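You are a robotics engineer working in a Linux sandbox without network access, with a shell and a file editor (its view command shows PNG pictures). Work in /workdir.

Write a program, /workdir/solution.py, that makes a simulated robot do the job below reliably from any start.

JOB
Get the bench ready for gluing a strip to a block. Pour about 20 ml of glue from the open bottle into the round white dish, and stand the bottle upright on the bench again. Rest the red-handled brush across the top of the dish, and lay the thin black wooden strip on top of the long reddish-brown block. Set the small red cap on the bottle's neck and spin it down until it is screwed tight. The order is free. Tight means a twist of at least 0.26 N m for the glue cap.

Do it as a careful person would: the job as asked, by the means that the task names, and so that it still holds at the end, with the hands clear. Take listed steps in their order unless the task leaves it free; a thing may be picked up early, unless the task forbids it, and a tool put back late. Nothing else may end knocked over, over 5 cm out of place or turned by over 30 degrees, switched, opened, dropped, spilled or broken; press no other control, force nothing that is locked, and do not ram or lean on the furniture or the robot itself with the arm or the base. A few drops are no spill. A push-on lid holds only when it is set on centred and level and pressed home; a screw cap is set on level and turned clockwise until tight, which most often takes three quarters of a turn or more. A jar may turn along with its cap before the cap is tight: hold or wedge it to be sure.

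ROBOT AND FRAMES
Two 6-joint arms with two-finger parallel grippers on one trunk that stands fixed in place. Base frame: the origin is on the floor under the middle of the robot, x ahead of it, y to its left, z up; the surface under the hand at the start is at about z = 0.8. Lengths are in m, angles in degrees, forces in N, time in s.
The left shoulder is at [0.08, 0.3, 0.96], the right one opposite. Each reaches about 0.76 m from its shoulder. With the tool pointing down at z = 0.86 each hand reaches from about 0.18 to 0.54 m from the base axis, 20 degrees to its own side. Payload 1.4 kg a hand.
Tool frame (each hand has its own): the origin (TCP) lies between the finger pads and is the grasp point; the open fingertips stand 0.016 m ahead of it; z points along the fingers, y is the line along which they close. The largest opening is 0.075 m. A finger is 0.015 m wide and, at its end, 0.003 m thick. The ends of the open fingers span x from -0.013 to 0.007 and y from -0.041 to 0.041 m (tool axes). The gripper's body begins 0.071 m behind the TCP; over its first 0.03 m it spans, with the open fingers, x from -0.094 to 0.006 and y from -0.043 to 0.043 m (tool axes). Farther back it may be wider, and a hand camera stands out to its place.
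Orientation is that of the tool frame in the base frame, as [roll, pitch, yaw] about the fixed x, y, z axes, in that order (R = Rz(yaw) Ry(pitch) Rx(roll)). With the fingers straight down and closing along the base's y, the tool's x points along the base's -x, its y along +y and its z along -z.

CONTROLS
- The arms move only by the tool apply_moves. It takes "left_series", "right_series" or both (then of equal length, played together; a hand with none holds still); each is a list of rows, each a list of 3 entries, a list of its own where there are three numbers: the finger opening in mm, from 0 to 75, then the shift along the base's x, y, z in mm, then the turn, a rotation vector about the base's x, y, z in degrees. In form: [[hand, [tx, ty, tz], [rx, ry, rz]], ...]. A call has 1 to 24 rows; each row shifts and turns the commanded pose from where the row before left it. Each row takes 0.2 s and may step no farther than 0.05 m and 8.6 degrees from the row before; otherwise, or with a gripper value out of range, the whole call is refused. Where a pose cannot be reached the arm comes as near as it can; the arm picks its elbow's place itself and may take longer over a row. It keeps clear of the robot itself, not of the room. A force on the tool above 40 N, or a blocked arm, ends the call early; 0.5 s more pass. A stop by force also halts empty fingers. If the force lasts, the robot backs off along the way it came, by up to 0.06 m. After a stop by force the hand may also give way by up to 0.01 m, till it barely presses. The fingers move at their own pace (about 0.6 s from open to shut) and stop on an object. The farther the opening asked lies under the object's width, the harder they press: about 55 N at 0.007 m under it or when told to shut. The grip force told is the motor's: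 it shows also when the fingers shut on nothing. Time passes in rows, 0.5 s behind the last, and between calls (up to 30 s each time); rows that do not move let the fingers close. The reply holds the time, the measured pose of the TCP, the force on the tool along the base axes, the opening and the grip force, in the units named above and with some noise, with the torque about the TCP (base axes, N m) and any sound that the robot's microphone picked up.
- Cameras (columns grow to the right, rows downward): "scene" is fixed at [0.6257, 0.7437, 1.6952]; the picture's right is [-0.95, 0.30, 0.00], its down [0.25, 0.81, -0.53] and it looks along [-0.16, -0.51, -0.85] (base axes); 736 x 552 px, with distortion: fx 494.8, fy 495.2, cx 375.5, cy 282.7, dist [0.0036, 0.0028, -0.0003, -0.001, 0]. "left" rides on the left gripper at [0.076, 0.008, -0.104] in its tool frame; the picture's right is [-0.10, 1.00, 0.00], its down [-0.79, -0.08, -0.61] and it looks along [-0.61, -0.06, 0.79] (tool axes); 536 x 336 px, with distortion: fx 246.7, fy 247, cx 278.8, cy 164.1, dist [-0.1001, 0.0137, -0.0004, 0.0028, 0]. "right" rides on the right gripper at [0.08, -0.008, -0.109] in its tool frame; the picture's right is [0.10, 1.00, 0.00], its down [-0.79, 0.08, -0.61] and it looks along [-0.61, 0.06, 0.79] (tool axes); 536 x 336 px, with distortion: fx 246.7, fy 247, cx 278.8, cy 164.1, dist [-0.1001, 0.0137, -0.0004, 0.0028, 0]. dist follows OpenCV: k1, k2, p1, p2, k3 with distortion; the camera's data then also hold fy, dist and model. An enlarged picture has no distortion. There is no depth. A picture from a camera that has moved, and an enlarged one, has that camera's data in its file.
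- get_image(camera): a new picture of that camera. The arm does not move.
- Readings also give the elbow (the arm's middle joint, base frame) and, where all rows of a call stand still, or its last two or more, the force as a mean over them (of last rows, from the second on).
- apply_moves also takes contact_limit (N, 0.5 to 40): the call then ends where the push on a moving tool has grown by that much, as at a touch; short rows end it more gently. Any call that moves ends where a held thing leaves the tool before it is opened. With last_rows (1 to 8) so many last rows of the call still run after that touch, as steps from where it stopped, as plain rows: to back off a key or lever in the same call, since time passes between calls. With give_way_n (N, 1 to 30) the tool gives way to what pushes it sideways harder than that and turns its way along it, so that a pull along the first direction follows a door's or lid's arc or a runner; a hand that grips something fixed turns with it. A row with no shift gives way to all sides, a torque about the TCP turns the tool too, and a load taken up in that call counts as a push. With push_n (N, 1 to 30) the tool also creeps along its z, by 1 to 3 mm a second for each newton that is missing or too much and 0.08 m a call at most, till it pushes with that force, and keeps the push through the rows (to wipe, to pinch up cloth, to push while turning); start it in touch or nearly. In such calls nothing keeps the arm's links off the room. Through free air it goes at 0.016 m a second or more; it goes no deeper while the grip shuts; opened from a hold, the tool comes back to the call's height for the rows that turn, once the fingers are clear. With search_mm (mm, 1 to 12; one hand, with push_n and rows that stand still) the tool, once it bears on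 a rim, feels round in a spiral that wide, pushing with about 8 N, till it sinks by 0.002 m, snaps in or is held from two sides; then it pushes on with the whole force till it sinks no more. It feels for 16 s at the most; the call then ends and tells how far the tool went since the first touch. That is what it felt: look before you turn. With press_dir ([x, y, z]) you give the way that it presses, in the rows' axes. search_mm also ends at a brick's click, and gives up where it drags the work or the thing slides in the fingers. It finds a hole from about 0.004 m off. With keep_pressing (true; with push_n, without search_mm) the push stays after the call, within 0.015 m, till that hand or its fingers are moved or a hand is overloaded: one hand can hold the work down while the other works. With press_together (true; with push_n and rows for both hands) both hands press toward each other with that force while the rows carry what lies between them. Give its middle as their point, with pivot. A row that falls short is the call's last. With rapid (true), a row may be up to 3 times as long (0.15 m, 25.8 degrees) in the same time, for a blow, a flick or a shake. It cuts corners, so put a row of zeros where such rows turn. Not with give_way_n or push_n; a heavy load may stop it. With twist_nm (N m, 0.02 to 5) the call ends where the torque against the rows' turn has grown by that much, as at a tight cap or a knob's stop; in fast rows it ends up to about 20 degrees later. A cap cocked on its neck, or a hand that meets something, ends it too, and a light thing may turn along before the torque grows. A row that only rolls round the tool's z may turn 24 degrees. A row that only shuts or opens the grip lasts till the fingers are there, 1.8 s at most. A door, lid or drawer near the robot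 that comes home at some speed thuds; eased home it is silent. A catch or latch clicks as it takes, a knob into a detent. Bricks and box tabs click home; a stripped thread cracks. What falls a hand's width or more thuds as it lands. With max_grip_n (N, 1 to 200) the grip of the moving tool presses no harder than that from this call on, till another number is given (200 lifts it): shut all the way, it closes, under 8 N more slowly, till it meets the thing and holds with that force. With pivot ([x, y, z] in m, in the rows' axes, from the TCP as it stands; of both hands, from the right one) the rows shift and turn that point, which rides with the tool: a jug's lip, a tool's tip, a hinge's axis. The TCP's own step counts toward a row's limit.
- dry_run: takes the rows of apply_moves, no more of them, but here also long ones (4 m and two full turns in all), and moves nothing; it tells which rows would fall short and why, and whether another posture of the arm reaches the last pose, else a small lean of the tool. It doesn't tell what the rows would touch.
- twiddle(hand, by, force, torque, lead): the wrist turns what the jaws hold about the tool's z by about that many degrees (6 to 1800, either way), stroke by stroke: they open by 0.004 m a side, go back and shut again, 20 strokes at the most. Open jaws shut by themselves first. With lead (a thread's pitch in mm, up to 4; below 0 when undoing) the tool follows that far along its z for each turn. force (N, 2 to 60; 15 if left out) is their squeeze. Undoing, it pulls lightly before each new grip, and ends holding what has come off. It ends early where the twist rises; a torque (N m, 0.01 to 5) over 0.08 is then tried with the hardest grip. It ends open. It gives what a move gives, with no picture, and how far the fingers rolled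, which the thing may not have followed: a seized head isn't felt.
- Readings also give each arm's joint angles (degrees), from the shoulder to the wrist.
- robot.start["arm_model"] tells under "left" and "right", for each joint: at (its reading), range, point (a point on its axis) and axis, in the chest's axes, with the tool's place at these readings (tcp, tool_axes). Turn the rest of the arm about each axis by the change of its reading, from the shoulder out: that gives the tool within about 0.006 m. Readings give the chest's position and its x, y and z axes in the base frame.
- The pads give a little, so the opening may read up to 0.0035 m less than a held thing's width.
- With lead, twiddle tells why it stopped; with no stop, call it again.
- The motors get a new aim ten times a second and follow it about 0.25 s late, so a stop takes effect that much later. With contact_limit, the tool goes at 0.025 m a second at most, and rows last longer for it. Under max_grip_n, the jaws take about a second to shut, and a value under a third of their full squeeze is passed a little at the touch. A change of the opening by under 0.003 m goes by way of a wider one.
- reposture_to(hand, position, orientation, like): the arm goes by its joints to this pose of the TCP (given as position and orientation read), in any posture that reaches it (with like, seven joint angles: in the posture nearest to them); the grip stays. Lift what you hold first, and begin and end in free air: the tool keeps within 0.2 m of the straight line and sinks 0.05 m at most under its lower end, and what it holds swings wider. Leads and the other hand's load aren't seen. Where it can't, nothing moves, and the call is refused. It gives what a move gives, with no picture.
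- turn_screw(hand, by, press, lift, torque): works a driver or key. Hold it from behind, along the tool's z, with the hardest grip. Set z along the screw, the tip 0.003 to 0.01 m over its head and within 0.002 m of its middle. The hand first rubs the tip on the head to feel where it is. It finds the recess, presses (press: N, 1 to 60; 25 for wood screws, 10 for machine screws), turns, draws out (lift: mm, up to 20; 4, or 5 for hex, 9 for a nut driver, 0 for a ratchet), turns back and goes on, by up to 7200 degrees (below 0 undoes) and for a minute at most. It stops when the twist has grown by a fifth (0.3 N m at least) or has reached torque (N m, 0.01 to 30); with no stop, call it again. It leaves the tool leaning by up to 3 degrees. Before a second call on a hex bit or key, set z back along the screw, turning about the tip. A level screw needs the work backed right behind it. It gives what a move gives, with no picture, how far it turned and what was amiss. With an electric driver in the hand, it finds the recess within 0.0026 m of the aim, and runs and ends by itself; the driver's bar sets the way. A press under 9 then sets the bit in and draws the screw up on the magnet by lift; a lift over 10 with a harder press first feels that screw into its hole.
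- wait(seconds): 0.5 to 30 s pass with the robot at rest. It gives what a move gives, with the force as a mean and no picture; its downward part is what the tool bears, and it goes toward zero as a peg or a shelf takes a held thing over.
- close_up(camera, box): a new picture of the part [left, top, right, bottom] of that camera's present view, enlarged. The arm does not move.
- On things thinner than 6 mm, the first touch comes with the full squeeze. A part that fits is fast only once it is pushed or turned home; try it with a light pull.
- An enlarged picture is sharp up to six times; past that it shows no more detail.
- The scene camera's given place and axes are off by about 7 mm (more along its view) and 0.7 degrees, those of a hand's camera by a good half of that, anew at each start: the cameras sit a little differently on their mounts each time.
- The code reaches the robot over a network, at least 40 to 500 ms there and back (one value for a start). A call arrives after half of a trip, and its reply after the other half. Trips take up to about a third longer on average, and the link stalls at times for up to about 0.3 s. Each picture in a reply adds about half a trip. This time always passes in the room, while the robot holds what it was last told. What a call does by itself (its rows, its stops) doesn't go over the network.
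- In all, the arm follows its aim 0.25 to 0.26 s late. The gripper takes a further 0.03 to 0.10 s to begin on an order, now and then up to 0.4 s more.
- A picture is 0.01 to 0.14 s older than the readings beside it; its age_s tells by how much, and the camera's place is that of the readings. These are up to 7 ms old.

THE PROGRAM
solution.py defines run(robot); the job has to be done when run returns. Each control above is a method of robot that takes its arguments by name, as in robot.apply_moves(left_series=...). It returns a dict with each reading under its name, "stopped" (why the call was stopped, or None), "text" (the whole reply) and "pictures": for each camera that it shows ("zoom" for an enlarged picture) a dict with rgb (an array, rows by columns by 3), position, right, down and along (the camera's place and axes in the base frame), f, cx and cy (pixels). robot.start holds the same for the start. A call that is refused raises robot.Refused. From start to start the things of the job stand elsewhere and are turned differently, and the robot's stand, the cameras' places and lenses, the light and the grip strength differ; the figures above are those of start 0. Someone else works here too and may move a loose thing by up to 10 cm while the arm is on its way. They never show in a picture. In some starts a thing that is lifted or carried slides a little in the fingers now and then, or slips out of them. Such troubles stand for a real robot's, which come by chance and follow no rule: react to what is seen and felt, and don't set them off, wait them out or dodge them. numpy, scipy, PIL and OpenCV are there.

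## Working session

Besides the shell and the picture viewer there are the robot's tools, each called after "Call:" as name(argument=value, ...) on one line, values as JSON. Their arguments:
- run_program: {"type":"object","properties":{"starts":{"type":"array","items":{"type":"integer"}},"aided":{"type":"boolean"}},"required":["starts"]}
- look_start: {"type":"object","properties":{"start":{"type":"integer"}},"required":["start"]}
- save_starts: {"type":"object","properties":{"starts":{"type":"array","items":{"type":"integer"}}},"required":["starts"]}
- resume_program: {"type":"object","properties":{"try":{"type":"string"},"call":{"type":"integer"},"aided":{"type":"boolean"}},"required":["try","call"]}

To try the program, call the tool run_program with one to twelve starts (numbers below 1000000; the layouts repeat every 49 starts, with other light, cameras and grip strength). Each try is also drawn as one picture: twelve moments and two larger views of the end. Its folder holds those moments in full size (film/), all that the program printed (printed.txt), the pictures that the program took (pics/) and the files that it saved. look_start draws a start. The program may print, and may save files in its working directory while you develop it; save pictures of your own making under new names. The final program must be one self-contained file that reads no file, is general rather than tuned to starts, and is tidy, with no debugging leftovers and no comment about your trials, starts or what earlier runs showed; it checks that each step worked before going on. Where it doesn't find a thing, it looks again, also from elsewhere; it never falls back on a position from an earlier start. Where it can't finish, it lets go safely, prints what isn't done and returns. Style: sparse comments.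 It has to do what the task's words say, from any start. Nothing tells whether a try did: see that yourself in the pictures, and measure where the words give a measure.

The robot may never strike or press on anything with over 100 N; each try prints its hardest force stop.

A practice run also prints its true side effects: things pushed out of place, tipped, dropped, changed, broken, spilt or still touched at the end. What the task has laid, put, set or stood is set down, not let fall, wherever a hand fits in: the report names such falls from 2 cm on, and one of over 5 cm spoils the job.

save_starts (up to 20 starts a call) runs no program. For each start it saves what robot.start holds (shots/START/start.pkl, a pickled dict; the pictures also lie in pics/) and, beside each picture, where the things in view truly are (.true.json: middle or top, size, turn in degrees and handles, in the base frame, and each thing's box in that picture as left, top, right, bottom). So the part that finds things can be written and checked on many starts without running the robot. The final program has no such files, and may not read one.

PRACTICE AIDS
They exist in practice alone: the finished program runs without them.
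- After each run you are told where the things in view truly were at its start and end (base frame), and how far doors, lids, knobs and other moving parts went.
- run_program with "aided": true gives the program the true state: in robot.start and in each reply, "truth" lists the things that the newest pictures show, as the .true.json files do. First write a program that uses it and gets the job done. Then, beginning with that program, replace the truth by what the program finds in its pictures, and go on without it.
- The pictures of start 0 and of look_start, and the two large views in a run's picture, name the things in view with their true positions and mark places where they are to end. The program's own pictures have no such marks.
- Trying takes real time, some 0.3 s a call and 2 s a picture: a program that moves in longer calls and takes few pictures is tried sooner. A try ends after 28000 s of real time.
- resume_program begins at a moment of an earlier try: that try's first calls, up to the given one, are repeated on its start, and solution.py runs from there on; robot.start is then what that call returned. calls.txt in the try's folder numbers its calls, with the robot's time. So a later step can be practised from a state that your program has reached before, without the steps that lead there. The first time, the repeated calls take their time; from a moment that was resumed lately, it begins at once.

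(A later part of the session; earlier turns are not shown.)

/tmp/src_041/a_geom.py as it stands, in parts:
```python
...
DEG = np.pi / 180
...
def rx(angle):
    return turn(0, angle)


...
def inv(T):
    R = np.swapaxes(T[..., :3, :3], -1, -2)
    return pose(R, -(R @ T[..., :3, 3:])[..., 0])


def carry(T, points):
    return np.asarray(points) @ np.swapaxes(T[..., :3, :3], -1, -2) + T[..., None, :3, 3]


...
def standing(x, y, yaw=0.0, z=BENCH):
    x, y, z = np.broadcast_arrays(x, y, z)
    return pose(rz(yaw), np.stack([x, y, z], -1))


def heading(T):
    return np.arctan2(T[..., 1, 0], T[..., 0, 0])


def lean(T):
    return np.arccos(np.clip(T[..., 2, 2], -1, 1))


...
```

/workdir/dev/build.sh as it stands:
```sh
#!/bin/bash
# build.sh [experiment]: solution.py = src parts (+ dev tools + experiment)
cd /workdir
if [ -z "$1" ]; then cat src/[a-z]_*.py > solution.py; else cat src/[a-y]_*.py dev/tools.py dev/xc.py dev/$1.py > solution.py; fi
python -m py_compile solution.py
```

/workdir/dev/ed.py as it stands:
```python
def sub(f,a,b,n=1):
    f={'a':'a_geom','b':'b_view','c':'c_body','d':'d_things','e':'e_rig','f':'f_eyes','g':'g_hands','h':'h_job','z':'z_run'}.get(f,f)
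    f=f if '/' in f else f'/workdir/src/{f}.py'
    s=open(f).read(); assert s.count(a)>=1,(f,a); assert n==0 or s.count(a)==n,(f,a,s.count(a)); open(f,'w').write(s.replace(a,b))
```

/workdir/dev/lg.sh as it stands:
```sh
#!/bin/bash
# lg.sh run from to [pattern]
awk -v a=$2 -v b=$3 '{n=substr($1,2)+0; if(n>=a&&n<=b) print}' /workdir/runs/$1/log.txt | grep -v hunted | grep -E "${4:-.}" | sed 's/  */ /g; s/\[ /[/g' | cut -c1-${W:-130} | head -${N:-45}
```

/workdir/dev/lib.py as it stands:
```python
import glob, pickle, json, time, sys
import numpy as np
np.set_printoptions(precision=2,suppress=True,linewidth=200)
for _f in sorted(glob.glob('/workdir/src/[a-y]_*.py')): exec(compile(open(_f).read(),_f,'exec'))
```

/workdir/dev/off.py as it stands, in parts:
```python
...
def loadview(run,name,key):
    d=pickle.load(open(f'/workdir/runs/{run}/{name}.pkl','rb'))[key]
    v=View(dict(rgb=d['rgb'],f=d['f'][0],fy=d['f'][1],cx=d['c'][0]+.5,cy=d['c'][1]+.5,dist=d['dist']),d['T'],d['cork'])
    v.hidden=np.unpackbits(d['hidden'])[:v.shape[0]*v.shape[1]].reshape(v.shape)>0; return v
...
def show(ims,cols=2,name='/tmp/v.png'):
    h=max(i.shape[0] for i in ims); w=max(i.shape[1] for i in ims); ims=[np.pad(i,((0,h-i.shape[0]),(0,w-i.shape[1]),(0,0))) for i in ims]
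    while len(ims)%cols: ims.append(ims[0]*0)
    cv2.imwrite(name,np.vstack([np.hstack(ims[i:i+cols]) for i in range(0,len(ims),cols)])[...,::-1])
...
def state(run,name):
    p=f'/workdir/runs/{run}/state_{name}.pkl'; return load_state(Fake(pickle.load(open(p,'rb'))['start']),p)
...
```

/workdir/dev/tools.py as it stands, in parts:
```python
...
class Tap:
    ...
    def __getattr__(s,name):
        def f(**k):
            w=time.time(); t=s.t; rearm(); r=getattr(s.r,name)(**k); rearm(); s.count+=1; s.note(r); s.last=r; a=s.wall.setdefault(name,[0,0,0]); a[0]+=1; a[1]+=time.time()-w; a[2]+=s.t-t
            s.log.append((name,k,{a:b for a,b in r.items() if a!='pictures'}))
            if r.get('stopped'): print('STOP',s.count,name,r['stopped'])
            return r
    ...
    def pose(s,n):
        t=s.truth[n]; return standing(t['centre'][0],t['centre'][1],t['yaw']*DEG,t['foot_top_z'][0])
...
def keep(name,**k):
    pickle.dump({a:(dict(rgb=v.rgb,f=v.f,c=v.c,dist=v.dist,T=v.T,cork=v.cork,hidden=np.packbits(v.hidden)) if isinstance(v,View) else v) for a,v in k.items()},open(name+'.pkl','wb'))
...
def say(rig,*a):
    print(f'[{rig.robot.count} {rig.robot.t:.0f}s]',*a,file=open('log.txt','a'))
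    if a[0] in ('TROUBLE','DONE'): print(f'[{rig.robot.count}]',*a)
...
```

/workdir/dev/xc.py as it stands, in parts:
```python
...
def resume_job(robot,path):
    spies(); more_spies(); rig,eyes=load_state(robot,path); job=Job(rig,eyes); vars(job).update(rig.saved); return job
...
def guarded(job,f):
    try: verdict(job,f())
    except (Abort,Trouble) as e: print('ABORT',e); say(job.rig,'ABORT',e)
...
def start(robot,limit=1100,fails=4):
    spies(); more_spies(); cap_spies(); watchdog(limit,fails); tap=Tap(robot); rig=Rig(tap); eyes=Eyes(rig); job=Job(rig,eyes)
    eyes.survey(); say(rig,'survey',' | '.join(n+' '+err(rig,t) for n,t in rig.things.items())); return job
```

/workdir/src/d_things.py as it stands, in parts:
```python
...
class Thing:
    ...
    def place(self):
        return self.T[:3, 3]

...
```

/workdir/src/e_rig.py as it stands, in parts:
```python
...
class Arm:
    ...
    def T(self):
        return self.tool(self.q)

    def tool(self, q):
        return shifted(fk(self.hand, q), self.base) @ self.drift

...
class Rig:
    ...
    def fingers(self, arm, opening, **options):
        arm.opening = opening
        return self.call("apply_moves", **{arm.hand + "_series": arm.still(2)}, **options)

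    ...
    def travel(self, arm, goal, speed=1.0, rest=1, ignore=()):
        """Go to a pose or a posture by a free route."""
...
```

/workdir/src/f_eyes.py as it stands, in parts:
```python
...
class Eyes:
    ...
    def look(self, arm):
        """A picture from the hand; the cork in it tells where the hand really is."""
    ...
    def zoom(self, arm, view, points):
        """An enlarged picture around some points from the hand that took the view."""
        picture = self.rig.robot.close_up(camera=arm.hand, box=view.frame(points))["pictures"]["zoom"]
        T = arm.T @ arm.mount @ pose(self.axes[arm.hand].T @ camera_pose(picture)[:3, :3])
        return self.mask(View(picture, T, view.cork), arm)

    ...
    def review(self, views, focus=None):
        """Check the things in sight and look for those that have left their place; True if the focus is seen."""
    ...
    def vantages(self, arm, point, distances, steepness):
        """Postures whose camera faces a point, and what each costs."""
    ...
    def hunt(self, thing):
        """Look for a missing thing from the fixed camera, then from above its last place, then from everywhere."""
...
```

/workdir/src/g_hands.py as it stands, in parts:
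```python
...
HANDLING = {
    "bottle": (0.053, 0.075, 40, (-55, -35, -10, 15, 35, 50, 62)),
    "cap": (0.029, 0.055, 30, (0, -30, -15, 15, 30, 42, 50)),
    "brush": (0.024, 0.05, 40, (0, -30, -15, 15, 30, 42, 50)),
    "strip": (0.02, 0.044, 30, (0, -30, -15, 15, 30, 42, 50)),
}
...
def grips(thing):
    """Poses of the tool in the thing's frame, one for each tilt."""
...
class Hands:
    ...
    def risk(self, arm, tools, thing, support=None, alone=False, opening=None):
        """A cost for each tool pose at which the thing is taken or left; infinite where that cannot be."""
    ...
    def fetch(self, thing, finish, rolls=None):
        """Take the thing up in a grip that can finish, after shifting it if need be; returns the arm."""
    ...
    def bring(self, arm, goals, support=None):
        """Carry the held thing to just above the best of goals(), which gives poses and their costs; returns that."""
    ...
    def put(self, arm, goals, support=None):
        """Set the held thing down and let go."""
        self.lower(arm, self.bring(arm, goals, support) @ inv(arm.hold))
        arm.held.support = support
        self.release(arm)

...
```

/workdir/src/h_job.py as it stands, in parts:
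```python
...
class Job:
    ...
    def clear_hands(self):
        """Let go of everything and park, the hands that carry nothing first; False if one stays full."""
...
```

```bash
cd /workdir/dev; cat > x21.py <<'E'
def run(robot):
    job=start(robot,900,99); rig,H=job.rig,job.hands; tap=rig.robot; rnd=np.random.default_rng(1); out=[]
    try:
      for k,name in enumerate(['brush','brush','strip','brush','brush','cap','brush','brush','strip','cap']):
        th=rig.things[name]; f=HANDLING[name][2]
        if name=='brush': f=(15,40)[sum(o[0]=='b' for o in out)%2]; HANDLING[name]=(*HANDLING[name][:2],f,HANDLING[name][3])
        tag=f'{name[0]}{f}'
        try:
            job.eyes.hunt(th); arm=H.fetch(th,np.zeros((2,len(grips(th))))); t0=tap.t; tag+=arm.hand[0]+f'{lean(arm.T@pose(rx(np.pi)))/DEG:.0f}'
            for j in range(2):
                spots=H.spots(th); d=np.linalg.norm(spots[:,:3,3]-th.place,axis=1); c=3*abs(d-.2)
                if j: H.put(arm,lambda:(spots,c))
                else: H.bring(arm,lambda:(spots,c))
            out.append(tag+f':ok{tap.t-t0:.0f}s')
        except Trouble as e:
            z=th.place[2]-.8; say(rig,'FAILED',name,e); job.clear_hands(); t=tap.truth[name]
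            out.append(tag+f':[{str(e)[-42:-22] if "stopped" in str(e) else str(e)} z{z*1000:.0f} tilt{t["tilt"]}]')
    except Abort as e: print(e)
    print(' '.join(out))
E
sed -i "s/if r.get('stopped'): print('STOP',s.count,name,r\['stopped'\])/if r.get('stopped'): print('STOP',s.count,r['stopped'][11:65])/" tools.py; ./build.sh x21
```

```text
(no output)
```

Call:
run_program(starts=[54,11,85,60,88,103], aided=true)

```text
start 54: the program ran to its end; ended at 435 s after 274 calls; force stops 0; side effects: none; picture: runs/052_start54/film.png
truly, at the start (base frame, m): glue bottle middle [0.606, 0.102, 0.857], turned -17.0 degrees; glue dish middle [0.534, -0.16, 0.817], turned 3.0 degrees; cork-faced assembly bench top [0.54, 0.07, 0.8], turned -180.0 degrees; glue brush middle [0.382, 0.274, 0.808], turned 5.0 degrees; ebony strip middle [0.263, -0.071, 0.803], turned -97.0 degrees; mahogany block middle [0.362, -0.045, 0.809], turned -107.0 degrees; glue cap middle [0.42, 0.221, 0.812], turned -180.0 degrees; felt buffing block middle [0.59, 0.241, 0.815], turned -180.0 degrees
truly, at the end (base frame, m): glue bottle middle [0.606, 0.102, 0.857], turned -17.0 degrees; glue dish middle [0.534, -0.16, 0.817], turned 3.0 degrees; cork-faced assembly bench top [0.54, 0.07, 0.8], turned -180.0 degrees; glue brush middle [0.298, 0.325, 0.808], turned -89.0 degrees; ebony strip middle [0.398, 0.131, 0.803], turned -30.0 degrees; mahogany block middle [0.362, -0.045, 0.809], turned -107.0 degrees; glue cap middle [0.437, 0.169, 0.812], turned -140.0 degrees; felt buffing block middle [0.59, 0.241, 0.815], turned -180.0 degrees
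STOP 123 row 11 (left hand): the held thing left the tool; the 
STOP 188 row 7 (left hand): the held thing left the tool; the c
b15l42:ok18s b40l1:ok17s s30l0:ok19s b15l1:[the commanded pose i z59 tilt0] b40l15:ok20s c30l1:ok16s b15:[the commanded pose i z29 tilt0] b40l0:ok18s s30l0:ok19s c30l1:ok18s

start 11: the program ran to its end; ended at 388 s after 274 calls; force stops 0; side effects: none; picture: runs/052_start11/film.png
truly, at the start (base frame, m): glue bottle middle [0.654, 0.099, 0.857], turned 96.0 degrees; glue dish middle [0.705, -0.041, 0.817], turned -46.0 degrees; cork-faced assembly bench top [0.64, 0.07, 0.8], turned -180.0 degrees; glue brush middle [0.743, 0.335, 0.808], turned -67.0 degrees; ebony strip middle [0.61, -0.003, 0.803], turned -60.0 degrees; mahogany block middle [0.645, -0.24, 0.809], turned -86.0 degrees; glue cap middle [0.631, 0.17, 0.812], turned -180.0 degrees; felt buffing block middle [0.801, 0.19, 0.815], turned -180.0 degrees
truly, at the end (base frame, m): glue bottle middle [0.654, 0.099, 0.857], turned 96.0 degrees; glue dish middle [0.705, -0.041, 0.817], turned -46.0 degrees; cork-faced assembly bench top [0.64, 0.07, 0.8], turned -180.0 degrees; glue brush middle [0.496, 0.03, 0.808], turned 30.0 degrees; mahogany block middle [0.645, -0.24, 0.809], turned -86.0 degrees; glue cap middle [0.498, 0.171, 0.812], turned -150.0 degrees; felt buffing block middle [0.801, 0.19, 0.815], turned -180.0 degrees
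b15l49:ok16s b40l15:ok17s s30l42:ok14s b15l15:ok14s b40l15:ok18s c30l42:ok15s b15l15:ok18s b40l15:ok18s s30l0:ok16s c30l0:ok16s

start 85: the program ran to its end; ended at 434 s after 268 calls; force stops 0; side effects: none; picture: runs/052_start85/film.png
truly, at the start (base frame, m): glue bottle middle [0.515, 0.2, 0.857], turned 156.0 degrees; glue dish middle [0.614, 0.13, 0.817], turned 40.0 degrees; cork-faced assembly bench top [0.54, 0.12, 0.8], turned -180.0 degrees; glue brush middle [0.361, 0.435, 0.808], turned 51.0 degrees; ebony strip middle [0.333, 0.185, 0.803], turned 112.0 degrees; mahogany block middle [0.543, -0.096, 0.809], turned -49.0 degrees; glue cap middle [0.42, 0.322, 0.812], turned -180.0 degrees; felt buffing block middle [0.59, 0.342, 0.815], turned -180.0 degrees
truly, at the end (base frame, m): glue bottle middle [0.515, 0.2, 0.857], turned 156.0 degrees; glue dish middle [0.614, 0.13, 0.817], turned 40.0 degrees; cork-faced assembly bench top [0.54, 0.12, 0.8], turned -180.0 degrees; glue brush middle [0.351, 0.08, 0.808], turned 0.0 degrees; ebony strip middle [0.399, 0.181, 0.803], turned 90.0 degrees; mahogany block middle [0.543, -0.096, 0.809], turned -49.0 degrees; glue cap middle [0.402, 0.348, 0.812], turned 177.0 degrees; felt buffing block middle [0.59, 0.342, 0.815], turned -180.0 degrees
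STOP 36 row 8 (left hand): the held thing left the tool; the c
b15l1:[the commanded pose i z60 tilt0] b40l0:ok21s s30l0:ok17s b15l0:ok24s b40l1:ok23s c30l1:ok19s b15l0:ok24s b40l0:ok23s s30l0:ok18s c30l0:ok19s

start 60: the program ran to its end; ended at 391 s after 278 calls; force stops 0; side effects: none; picture: runs/052_start60/film.png
truly, at the start (base frame, m): glue bottle middle [0.654, 0.099, 0.857], turned 96.0 degrees; glue dish middle [0.705, -0.041, 0.817], turned -46.0 degrees; cork-faced assembly bench top [0.64, 0.07, 0.8], turned -180.0 degrees; glue brush middle [0.743, 0.335, 0.808], turned -67.0 degrees; ebony strip middle [0.61, -0.003, 0.803], turned -60.0 degrees; mahogany block middle [0.645, -0.24, 0.809], turned -86.0 degrees; glue cap middle [0.631, 0.17, 0.812], turned -180.0 degrees; felt buffing block middle [0.801, 0.19, 0.815], turned -180.0 degrees
truly, at the end (base frame, m): glue bottle middle [0.654, 0.099, 0.857], turned 96.0 degrees; glue dish middle [0.705, -0.041, 0.817], turned -46.0 degrees; cork-faced assembly bench top [0.64, 0.07, 0.8], turned -180.0 degrees; glue brush middle [0.501, 0.13, 0.808], turned -30.0 degrees; ebony strip middle [0.6, -0.021, 0.803], turned 0.0 degrees; mahogany block middle [0.645, -0.24, 0.809], turned -86.0 degrees; glue cap middle [0.607, 0.171, 0.812], turned -179.0 degrees; felt buffing block middle [0.801, 0.19, 0.815], turned -180.0 degrees
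STOP 141 row 6 (left hand): the held thing left the tool; the c
b15l49:ok18s b40l1:ok14s s30l41:ok16s b15l0:ok16s b40:[the commanded pose i z27 tilt0] c30l42:ok17s b15l14:ok15s b40l15:ok15s s30l41:ok16s c30l30:ok15s

start 88: the program ran to its end; ended at 281 s after 148 calls; force stops 0; side effects: none; picture: runs/052_start88/film.png
truly, at the start (base frame, m): glue bottle middle [0.372, -0.007, 0.857], turned -107.0 degrees; glue dish middle [0.485, -0.046, 0.817], turned 47.0 degrees; cork-faced assembly bench top [0.59, 0.07, 0.8], turned -180.0 degrees; glue brush middle [0.526, 0.287, 0.808], turned 29.0 degrees; ebony strip middle [0.331, 0.089, 0.803], turned 34.0 degrees; mahogany block middle [0.531, -0.244, 0.809], turned -1.0 degrees; glue cap middle [0.411, 0.17, 0.812], turned -180.0 degrees; felt buffing block middle [0.581, 0.19, 0.815], turned -180.0 degrees
truly, at the end (base frame, m): glue bottle middle [0.372, -0.007, 0.857], turned -107.0 degrees; glue dish middle [0.485, -0.046, 0.817], turned 47.0 degrees; cork-faced assembly bench top [0.59, 0.07, 0.8], turned -180.0 degrees; glue brush middle [0.577, 0.231, 0.808], turned 11.0 degrees; ebony strip middle [0.395, 0.079, 0.803], turned 30.0 degrees; mahogany block middle [0.531, -0.244, 0.809], turned -1.0 degrees; glue cap middle [0.488, 0.135, 0.812], turned -160.0 degrees; felt buffing block middle [0.582, 0.189, 0.815], turned -179.0 degrees
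STOP 41 row 11 (left hand): the held thing left the tool; the 
b15l16:[the commanded pose i z56 tilt0] b40:[the brush is out of reach z0 tilt0] s30l0:ok19s b15:[the brush is out of reach z0 tilt0] b40:[the brush is out of reach z0 tilt0] c30l1:ok20s b15:[the brush is out of reach z0 tilt0] b40:[the brush is out of reach z0 tilt0] s30l0:ok19s c30l1:ok23s

start 103: the program ran to its end; ended at 379 s after 263 calls; force stops 0; side effects: glue brush tipped; picture: runs/052_start103/film.png
truly, at the start (base frame, m): glue bottle middle [0.606, 0.102, 0.857], turned -17.0 degrees; glue dish middle [0.534, -0.16, 0.817], turned 3.0 degrees; cork-faced assembly bench top [0.54, 0.07, 0.8], turned -180.0 degrees; glue brush middle [0.382, 0.274, 0.808], turned 5.0 degrees; ebony strip middle [0.263, -0.071, 0.803], turned -97.0 degrees; mahogany block middle [0.362, -0.045, 0.809], turned -107.0 degrees; glue cap middle [0.42, 0.221, 0.812], turned -180.0 degrees; felt buffing block middle [0.59, 0.241, 0.815], turned -180.0 degrees
truly, at the end (base frame, m): glue bottle middle [0.606, 0.102, 0.857], turned -17.0 degrees; glue dish middle [0.534, -0.16, 0.817], turned 3.0 degrees; cork-faced assembly bench top [0.54, 0.07, 0.8], turned -180.0 degrees; glue brush middle [0.471, 0.286, 0.805], turned -30.0 degrees; ebony strip middle [0.545, -0.321, 0.803], turned -90.0 degrees; mahogany block middle [0.362, -0.045, 0.809], turned -107.0 degrees; glue cap middle [0.469, 0.169, 0.812], turned -143.0 degrees; felt buffing block middle [0.59, 0.241, 0.815], turned -180.0 degrees
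STOP 143 row 6 (left hand): the held thing left the tool; the c
STOP 210 row 10 (left hand): the held thing left the tool; the 
b15l42:ok17s b40l0:ok15s s30r0:ok15s b15l0:ok16s b40:[the commanded pose i z29 tilt0] c30l0:ok17s b15l0:ok16s b40l0:[the commanded pose i z59 tilt178] s30r0:ok17s c30l1:ok15s
```

```bash
cd /workdir/dev; cat > a_tmp2.py <<'E'
from ed import sub
sub('g','"brush": (0.024, 0.05, 40,','"brush": (0.0275, 0.05, 14,')
sub('g','''        tools = standing(np.array([0.006, 0.006]), 0, np.array([0, np.pi]), 0)[:, None] @ tools
    return tools.reshape(-1, 4, 4)
''','''        ferrule, handle = (standing(x, 0, np.array([0, np.pi]), 0)[:, None] @ tools for x in (0.006, -0.064))
        return np.concatenate([*ferrule, handle[0], handle[1, tilt < 35 * DEG]])
    return tools
''')
sub('g','''            costs = np.array([self.risk(arm, tools, thing) for arm in self.arms])
''','''            costs = np.array([self.risk(arm, tools, thing) for arm in self.arms]) + 0.9 * (abs(grips(thing)[:, 0, 3]) > 0.04)
''')
sub('g','''        gyration = thing.size[0] ** 2 / 12
        moved = np.linspace(0.25, 1, 4)[:, None] * push * gyration / (gyration + along ** 2)
        passed = thing.T @ standing(0, moved, moved * along / gyration, 0)
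        free = (self.room(thing, passed.reshape(-1, 4, 4)).reshape(4, -1) > 0.006).all(0)
''','''        passed = pushed(thing, along, push)
        room = self.room(thing, passed.reshape(-1, 4, 4)).reshape(len(passed), -1)
        free = (room > np.minimum(room[0] - 0.002, 0.006)).all(0)
''')
sub('g','''class Hands:''','''def pushed(thing, along, push):
    """The poses a long thing slides through while a finger pushes that far across it, that far from its middle."""
    gyration, poses = thing.size[0] ** 2 / 12, [np.tile(thing.T, (len(push), 1, 1))]
    for share in np.linspace(0, 1, 9)[1:]:
        x, y, _ = carry(inv(poses[-1]) @ thing.T, np.c_[along, share * push, 0 * push][:, None])[:, 0].T
        moved = y * gyration / (gyration + x ** 2) * (abs(x) < thing.size[0] / 2)
        poses.append(poses[-1] @ standing(0, moved, moved * x / gyration, 0))
    return np.array(poses)


class Hands:''')
sub('g','free & (distance < now)','free & (distance < max(now, 0.58))')
sub('g','"""Draw a flat thing that no grip reaches nearer with the shut fingers."""','"""Slide a flat thing that no grip reaches to a better place with the shut fingers."""')
E
python a_tmp2.py; ls ../runs/046_start54 | grep state; cat > x20.py <<'E'
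def run(robot):
    job=resume_job(robot,'/workdir/runs/046_start54/state_288_rest_brush.pkl')
    guarded(job,job.work); print(job.rig.robot.truth['brush'])
E
./build.sh x20; cat > t22.py <<'E'
from off import *
import time
rig,eyes=state('046_start11','298_rest_brush'); th=rig.things['brush']
P=pushed(th,np.array([-.053,0,.03]),np.array([-.08,.05,.08]))[-1]; print(P[:,:2,3]*1000,heading(P)/DEG,len(grips(th)))
E
python t22.py
```

```text
state_157_set_cap.pkl
state_192_tighten.pkl
state_19_lay_strip.pkl
state_265_rest_brush.pkl
state_290_rest_brush.pkl
state_318_rest_brush.pkl
state_343_rest_brush.pkl
state_42_pour.pkl
state_67_pour.pkl
[[722.44 320.25]
 [789.04 356.09]
 [776.64 363.91]] [-25.35 -67.46 -24.97] 26
```

```bash
cd /workdir/dev; sed -i 's/state_288/state_290/' x20.py; ./build.sh x20
```

```text
(no output)
```

Call:
resume_program(try="046_start54", call=290, aided=true)

```text
start 54: the program ran to its end; ended at 729 s after 77 calls; force stops 0; side effects: glue brush tipped; picture: runs/053_start54/film.png
truly, at the start (base frame, m): glue bottle middle [0.606, 0.102, 0.857], turned -17.0 degrees; glue dish middle [0.534, -0.16, 0.817], turned 3.0 degrees; cork-faced assembly bench top [0.54, 0.07, 0.8], turned -180.0 degrees; glue brush middle [0.382, 0.274, 0.808], turned 5.0 degrees; ebony strip middle [0.263, -0.071, 0.803], turned -97.0 degrees; mahogany block middle [0.362, -0.045, 0.809], turned -107.0 degrees; glue cap middle [0.42, 0.221, 0.812], turned -180.0 degrees; felt buffing block middle [0.59, 0.241, 0.815], turned -180.0 degrees
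truly, at the end (base frame, m): glue bottle middle [0.473, -0.041, 0.857], turned -30.0 degrees; glue dish middle [0.534, -0.16, 0.817], turned 3.0 degrees; cork-faced assembly bench top [0.54, 0.07, 0.8], turned -180.0 degrees; glue brush middle [0.532, -0.158, 0.84], turned -32.0 degrees; ebony strip middle [0.361, -0.048, 0.821], turned -107.0 degrees; mahogany block middle [0.362, -0.045, 0.809], turned -107.0 degrees; glue cap middle [0.473, -0.041, 0.906], turned -69.0 degrees
rest_brush: the brush has slid in the fingers
STOP 306 row 6 (left hand): the held thing left the tool; the c
while clearing the left hand: a move was stopped: stopped in row 6 (left hand): the held thing left the tool; the commanded pose is now the measured one
STOP 327 row 9 (left hand): the held thing left the tool; the c
rest_brush: a move was stopped: stopped in row 9 (left hand): the held thing left the tool; the commanded pose is now the measured one
lacks [] poured 19.9 cpu 14 wall 94
{'name': 'glue brush', 'centre': [0.532, -0.158, 0.84], 'size': [0.165, 0.03, 0.016], 'yaw': -32.0, 'tilt': 178, 'foot_top_z': [0.829, 0.85], 'handles': [[0.491, -0.132, 0.841]]}
```

```bash
cd /workdir/dev; W=150 ./lg.sh 053_start54 290 370 "grasp|hold|seek|pull|FAIL|lowered"; cat > x20.py <<'E'
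def run(robot):
    import sys
    job=resume_job(robot,'/workdir/runs/046_start54/state_%d_rest_brush.pkl'%CALL); rig,eyes=job.rig,job.eyes; arm=rig.arms['left']; b=job.brush
    for k,steep in enumerate((85,50,25)):
        q,cost=eyes.vantages(arm,b.place,[0.2],(steep,))
        if steep<80: cost=cost+3*abs((arm.tool(q)@arm.mount)[:,:3,2]@b.T[:3,0])
        rig.travel(arm,q[np.argmin(cost)],rest=2); v=eyes.look(arm); eyes.review([v],b)
        keep(f'z{k}_brush',v=eyes.zoom(arm,v,carry(b.T,b.skin*1.1)),T=b.T)
    print(rig.robot.truth['brush'])
CALL=290
E
./build.sh x20
```

```text
[302 629s] hold brush 0.81 change [-3.4 -0.3 -0.9] [-0. 2. -0.] belief [-2.7 1. 3. ] 0d lean 0/178 w 0.029
[302 629s] grasp left brush tilt 42 x -72 True [-2.7 1. 3. ] 0d lean 0/178 w 0.029 drift [-0.4 -0.8 1.1]
[305 633s] hold brush 0.82 change [5.9 0.3 -12.6] [-0. 10. 0.] belief [-1.1 0.1 14.1] 0d lean 1/167 w 0.0286
[305 633s] FAILED rest_brush the brush has slid in the fingers
[309 637s] seek brush True [-2.5 -1.5 3. ] -0d lean 0/178
[323 662s] hold brush 0.72 change [-1.2 -0.1 -1.4] [-0. 1. -0.] belief [-3.6 0.8 3. ] 2d lean 0/178 w 0.0249
[323 662s] grasp left brush tilt 50 x -3 True [-3.6 0.8 3. ] 2d lean 0/178 w 0.0249 drift [0.4 -1.4 0.7]
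[326 666s] hold brush 0.72 change [-0. 0.1 -0.3] [0. 0. 0.] belief [-3.3 1.5 2.8] 1d lean 1/177 w 0.0249
[328 671s] FAILED rest_brush a move was stopped: stopped in row 9 (left hand): the held thing left the tool; the commanded pose is now the measured on
[330 671s] seek brush True [-1.9 -1. 3. ] -1d lean 0/178
[344 695s] hold brush 0.68 change [-1.6 -0.1 -1.2] [0. 1. -0.] belief [-3. 1.7 2. ] 1d lean 0/178 w 0.0249
[344 695s] grasp left brush tilt 50 x -3 True [-3. 1.7 2. ] 1d lean 0/178 w 0.0249 drift [0.4 -1.3 1. ]
[347 699s] hold brush 0.75 change [-0.6 -0.8 -0.1] [1. 0. -1.] belief [-3.2 0.7 2.2] 1d lean 1/177 w 0.0249
[350 707s] hold brush 0.74 change [0.6 -0.9 -2.2] [-2. -3. -0.] belief [-2.4 2.7 4.1] 0d lean 1/179 w 0.0248
[353 710s] hold brush 0.68 change [-0. -0.1 0.1] [-0. -0. -0.] belief [-2.9 3.1 2.4] 0d lean 1/176 w 0.0248
[357 715s] lowered [0.3 -1. 0.8] [-3.1 2.4 1.8] -0d lean 1/177
```

Call:
resume_program(try="046_start54", call=290, aided=true)

```text
start 54: the program crashed; ended at 622 s after 7 calls; force stops 0; side effects: glue brush tipped; picture: runs/054_start54/film.png
truly, at the start (base frame, m): glue bottle middle [0.606, 0.102, 0.857], turned -17.0 degrees; glue dish middle [0.534, -0.16, 0.817], turned 3.0 degrees; cork-faced assembly bench top [0.54, 0.07, 0.8], turned -180.0 degrees; glue brush middle [0.382, 0.274, 0.808], turned 5.0 degrees; ebony strip middle [0.263, -0.071, 0.803], turned -97.0 degrees; mahogany block middle [0.362, -0.045, 0.809], turned -107.0 degrees; glue cap middle [0.42, 0.221, 0.812], turned -180.0 degrees; felt buffing block middle [0.59, 0.241, 0.815], turned -180.0 degrees
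truly, at the end (base frame, m): glue bottle middle [0.473, -0.041, 0.857], turned -30.0 degrees; glue dish middle [0.534, -0.16, 0.817], turned 3.0 degrees; cork-faced assembly bench top [0.54, 0.07, 0.8], turned -180.0 degrees; glue brush middle [0.554, 0.191, 0.805], turned -1.0 degrees; ebony strip middle [0.361, -0.048, 0.821], turned -107.0 degrees; mahogany block middle [0.362, -0.045, 0.809], turned -107.0 degrees; felt buffing block middle [0.59, 0.241, 0.815], turned -180.0 degrees; glue cap middle [0.473, -0.041, 0.906], turned -69.0 degrees
Traceback (most recent call last):
  File "solution.py", line 2187, in run
    rig.travel(arm,q[np.argmin(cost)],rest=2); v=eyes.look(arm); eyes.review([v],b)
                     ~~~~~~~~~^^^^^^
ValueError: attempt to get argmin of an empty sequence
```

```bash
cd /workdir/dev; sed -i 's/CALL=290/CALL=318/' x20.py; ./build.sh x20
```

```text
(no output)
```

Call:
resume_program(try="046_start54", call=318, aided=true)

```text
start 54: the program crashed; ended at 678 s after 6 calls; force stops 0; side effects: glue brush tipped; glue brush is still touched; picture: runs/055_start54/film.png
truly, at the start (base frame, m): glue bottle middle [0.606, 0.102, 0.857], turned -17.0 degrees; glue dish middle [0.534, -0.16, 0.817], turned 3.0 degrees; cork-faced assembly bench top [0.54, 0.07, 0.8], turned -180.0 degrees; glue brush middle [0.382, 0.274, 0.808], turned 5.0 degrees; ebony strip middle [0.263, -0.071, 0.803], turned -97.0 degrees; mahogany block middle [0.362, -0.045, 0.809], turned -107.0 degrees; glue cap middle [0.42, 0.221, 0.812], turned -180.0 degrees; felt buffing block middle [0.59, 0.241, 0.815], turned -180.0 degrees
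truly, at the end (base frame, m): glue bottle middle [0.473, -0.041, 0.857], turned -30.0 degrees; glue dish middle [0.534, -0.16, 0.817], turned 3.0 degrees; cork-faced assembly bench top [0.54, 0.07, 0.8], turned -180.0 degrees; glue brush middle [0.413, 0.233, 1.063], turned -40.0 degrees; ebony strip middle [0.361, -0.048, 0.821], turned -107.0 degrees; mahogany block middle [0.362, -0.045, 0.809], turned -107.0 degrees; felt buffing block middle [0.59, 0.241, 0.815], turned -180.0 degrees; glue cap middle [0.473, -0.041, 0.906], turned -69.0 degrees
Traceback (most recent call last):
  File "solution.py", line 2187, in run
    rig.travel(arm,q[np.argmin(cost)],rest=2); v=eyes.look(arm); eyes.review([v],b)
                     ~~~~~~~~~^^^^^^
ValueError: attempt to get argmin of an empty sequence
```

```bash
cd /workdir/dev; python - <<'E'
from off import *
ims=[]
for k in range(3):
    for run in ('054_start54','055_start54'):
        v=loadview(run,f'z{k}_brush','v'); im=cv2.resize(v.rgb,(804,504),interpolation=cv2.INTER_CUBIC); cv2.putText(im,run,(4,14),0,.5,(255,255,0),1); ims.append(im)
show(ims,2)
E
```

```text
Traceback (most recent call last):
  File "<stdin>", line 5, in <module>
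  File "/workdir/dev/off.py", line 16, in loadview
    d=pickle.load(open(f'/workdir/runs/{run}/{name}.pkl','rb'))[key]
                  ~~~~^^^^^^^^^^^^^^^^^^^^^^^^^^^^^^^^^^^^^^^^
FileNotFoundError: [Errno 2] No such file or directory: '/workdir/runs/054_start54/z2_brush.pkl'
```

View /tmp/v.png

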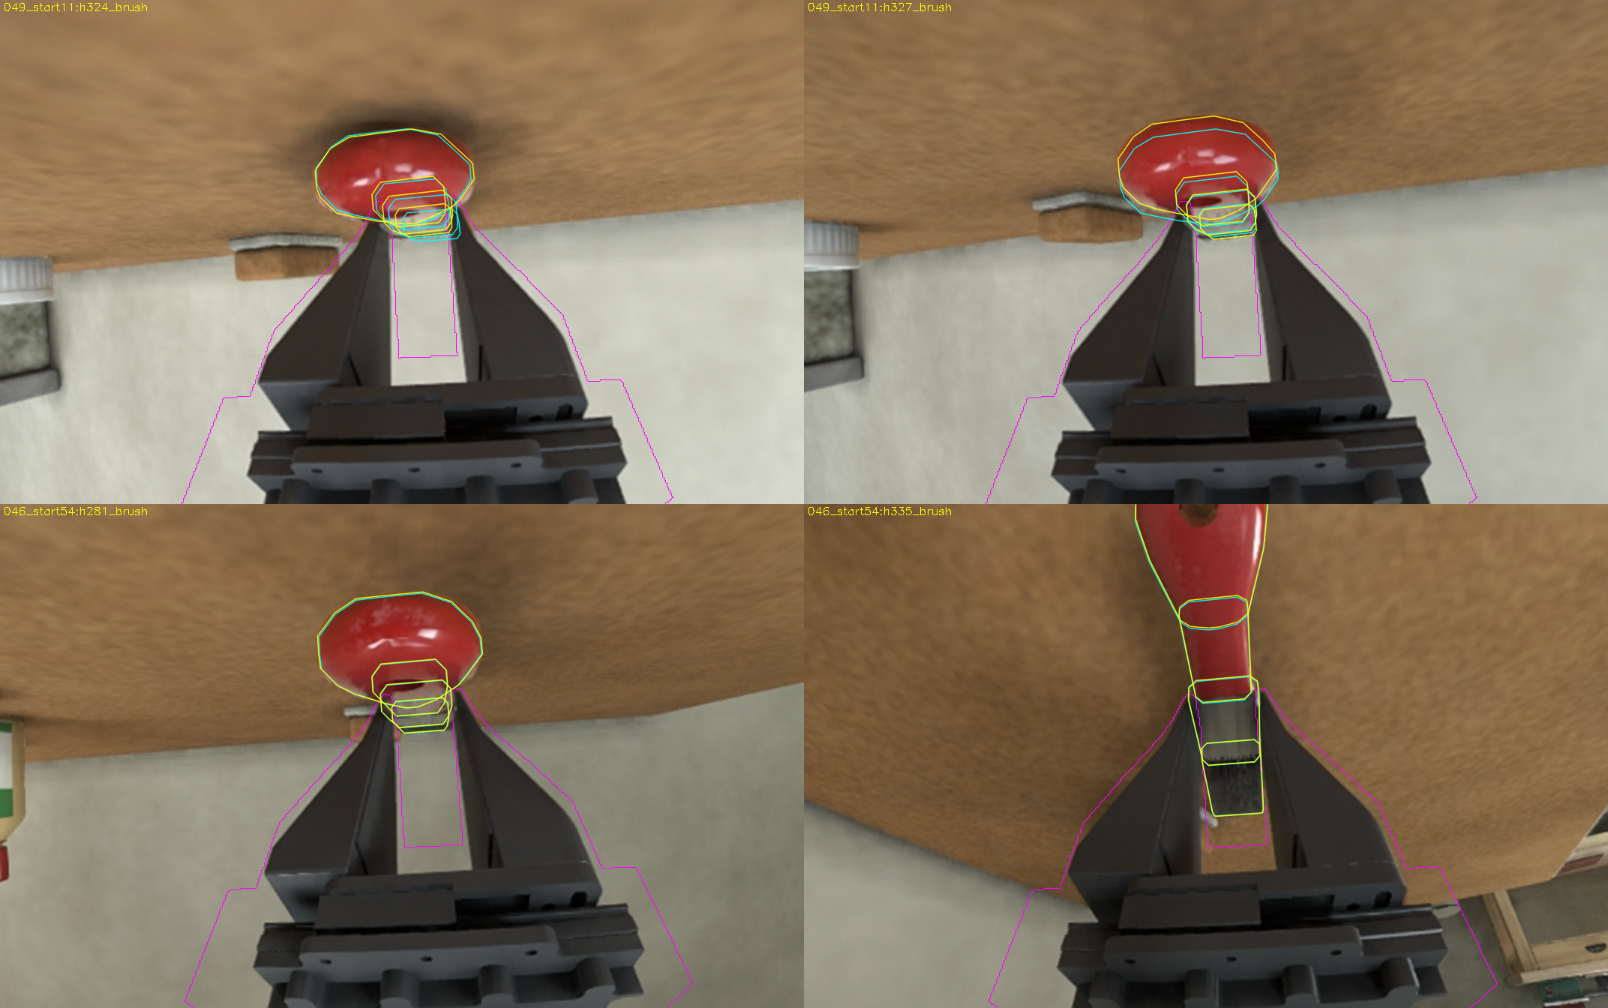

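```bash
cd /workdir/dev; sed -i 's/CALL=318/CALL=265/; s/(85,50,25)/(85,50)/; s/    for k,steep/    rig.park(rig.arms["right"])\n    for k,steep/' x20.py; ./build.sh x20
```

```text
(no output)
```

Call:
resume_program(try="046_start54", call=265, aided=true)

```text
start 54: the program ran to its end; ended at 569 s after 8 calls; force stops 0; side effects: none; picture: runs/056_start54/film.png
truly, at the start (base frame, m): glue bottle middle [0.606, 0.102, 0.857], turned -17.0 degrees; glue dish middle [0.534, -0.16, 0.817], turned 3.0 degrees; cork-faced assembly bench top [0.54, 0.07, 0.8], turned -180.0 degrees; glue brush middle [0.382, 0.274, 0.808], turned 5.0 degrees; ebony strip middle [0.263, -0.071, 0.803], turned -97.0 degrees; mahogany block middle [0.362, -0.045, 0.809], turned -107.0 degrees; glue cap middle [0.42, 0.221, 0.812], turned -180.0 degrees; felt buffing block middle [0.59, 0.241, 0.815], turned -180.0 degrees
truly, at the end (base frame, m): glue bottle middle [0.473, -0.041, 0.857], turned -30.0 degrees; glue dish middle [0.534, -0.16, 0.817], turned 3.0 degrees; cork-faced assembly bench top [0.54, 0.07, 0.8], turned -180.0 degrees; glue brush middle [0.382, 0.274, 0.808], turned 5.0 degrees; ebony strip middle [0.361, -0.048, 0.821], turned -107.0 degrees; mahogany block middle [0.362, -0.045, 0.809], turned -107.0 degrees; felt buffing block middle [0.59, 0.241, 0.815], turned -180.0 degrees; glue cap middle [0.473, -0.041, 0.906], turned -69.0 degrees
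{'name': 'glue brush', 'centre': [0.382, 0.274, 0.808], 'size': [0.165, 0.03, 0.016], 'yaw': 5.0, 'tilt': 0, 'foot_top_z': [0.8, 0.816], 'handles': [[0.333, 0.27, 0.808]]}
```

```bash
cd /workdir/dev; rm -f /tmp/v.png; python - <<'E'
from off import *
ims=[]
for k in range(2):
    for run in ('054_start54','056_start54'):
        v=loadview(run,f'z{k}_brush','v'); im=cv2.resize(v.rgb,(804,504),interpolation=cv2.INTER_CUBIC); cv2.putText(im,run,(4,14),0,.5,(255,255,0),1); ims.append(im)
show(ims,2)
E
```

```text
(no output)
```

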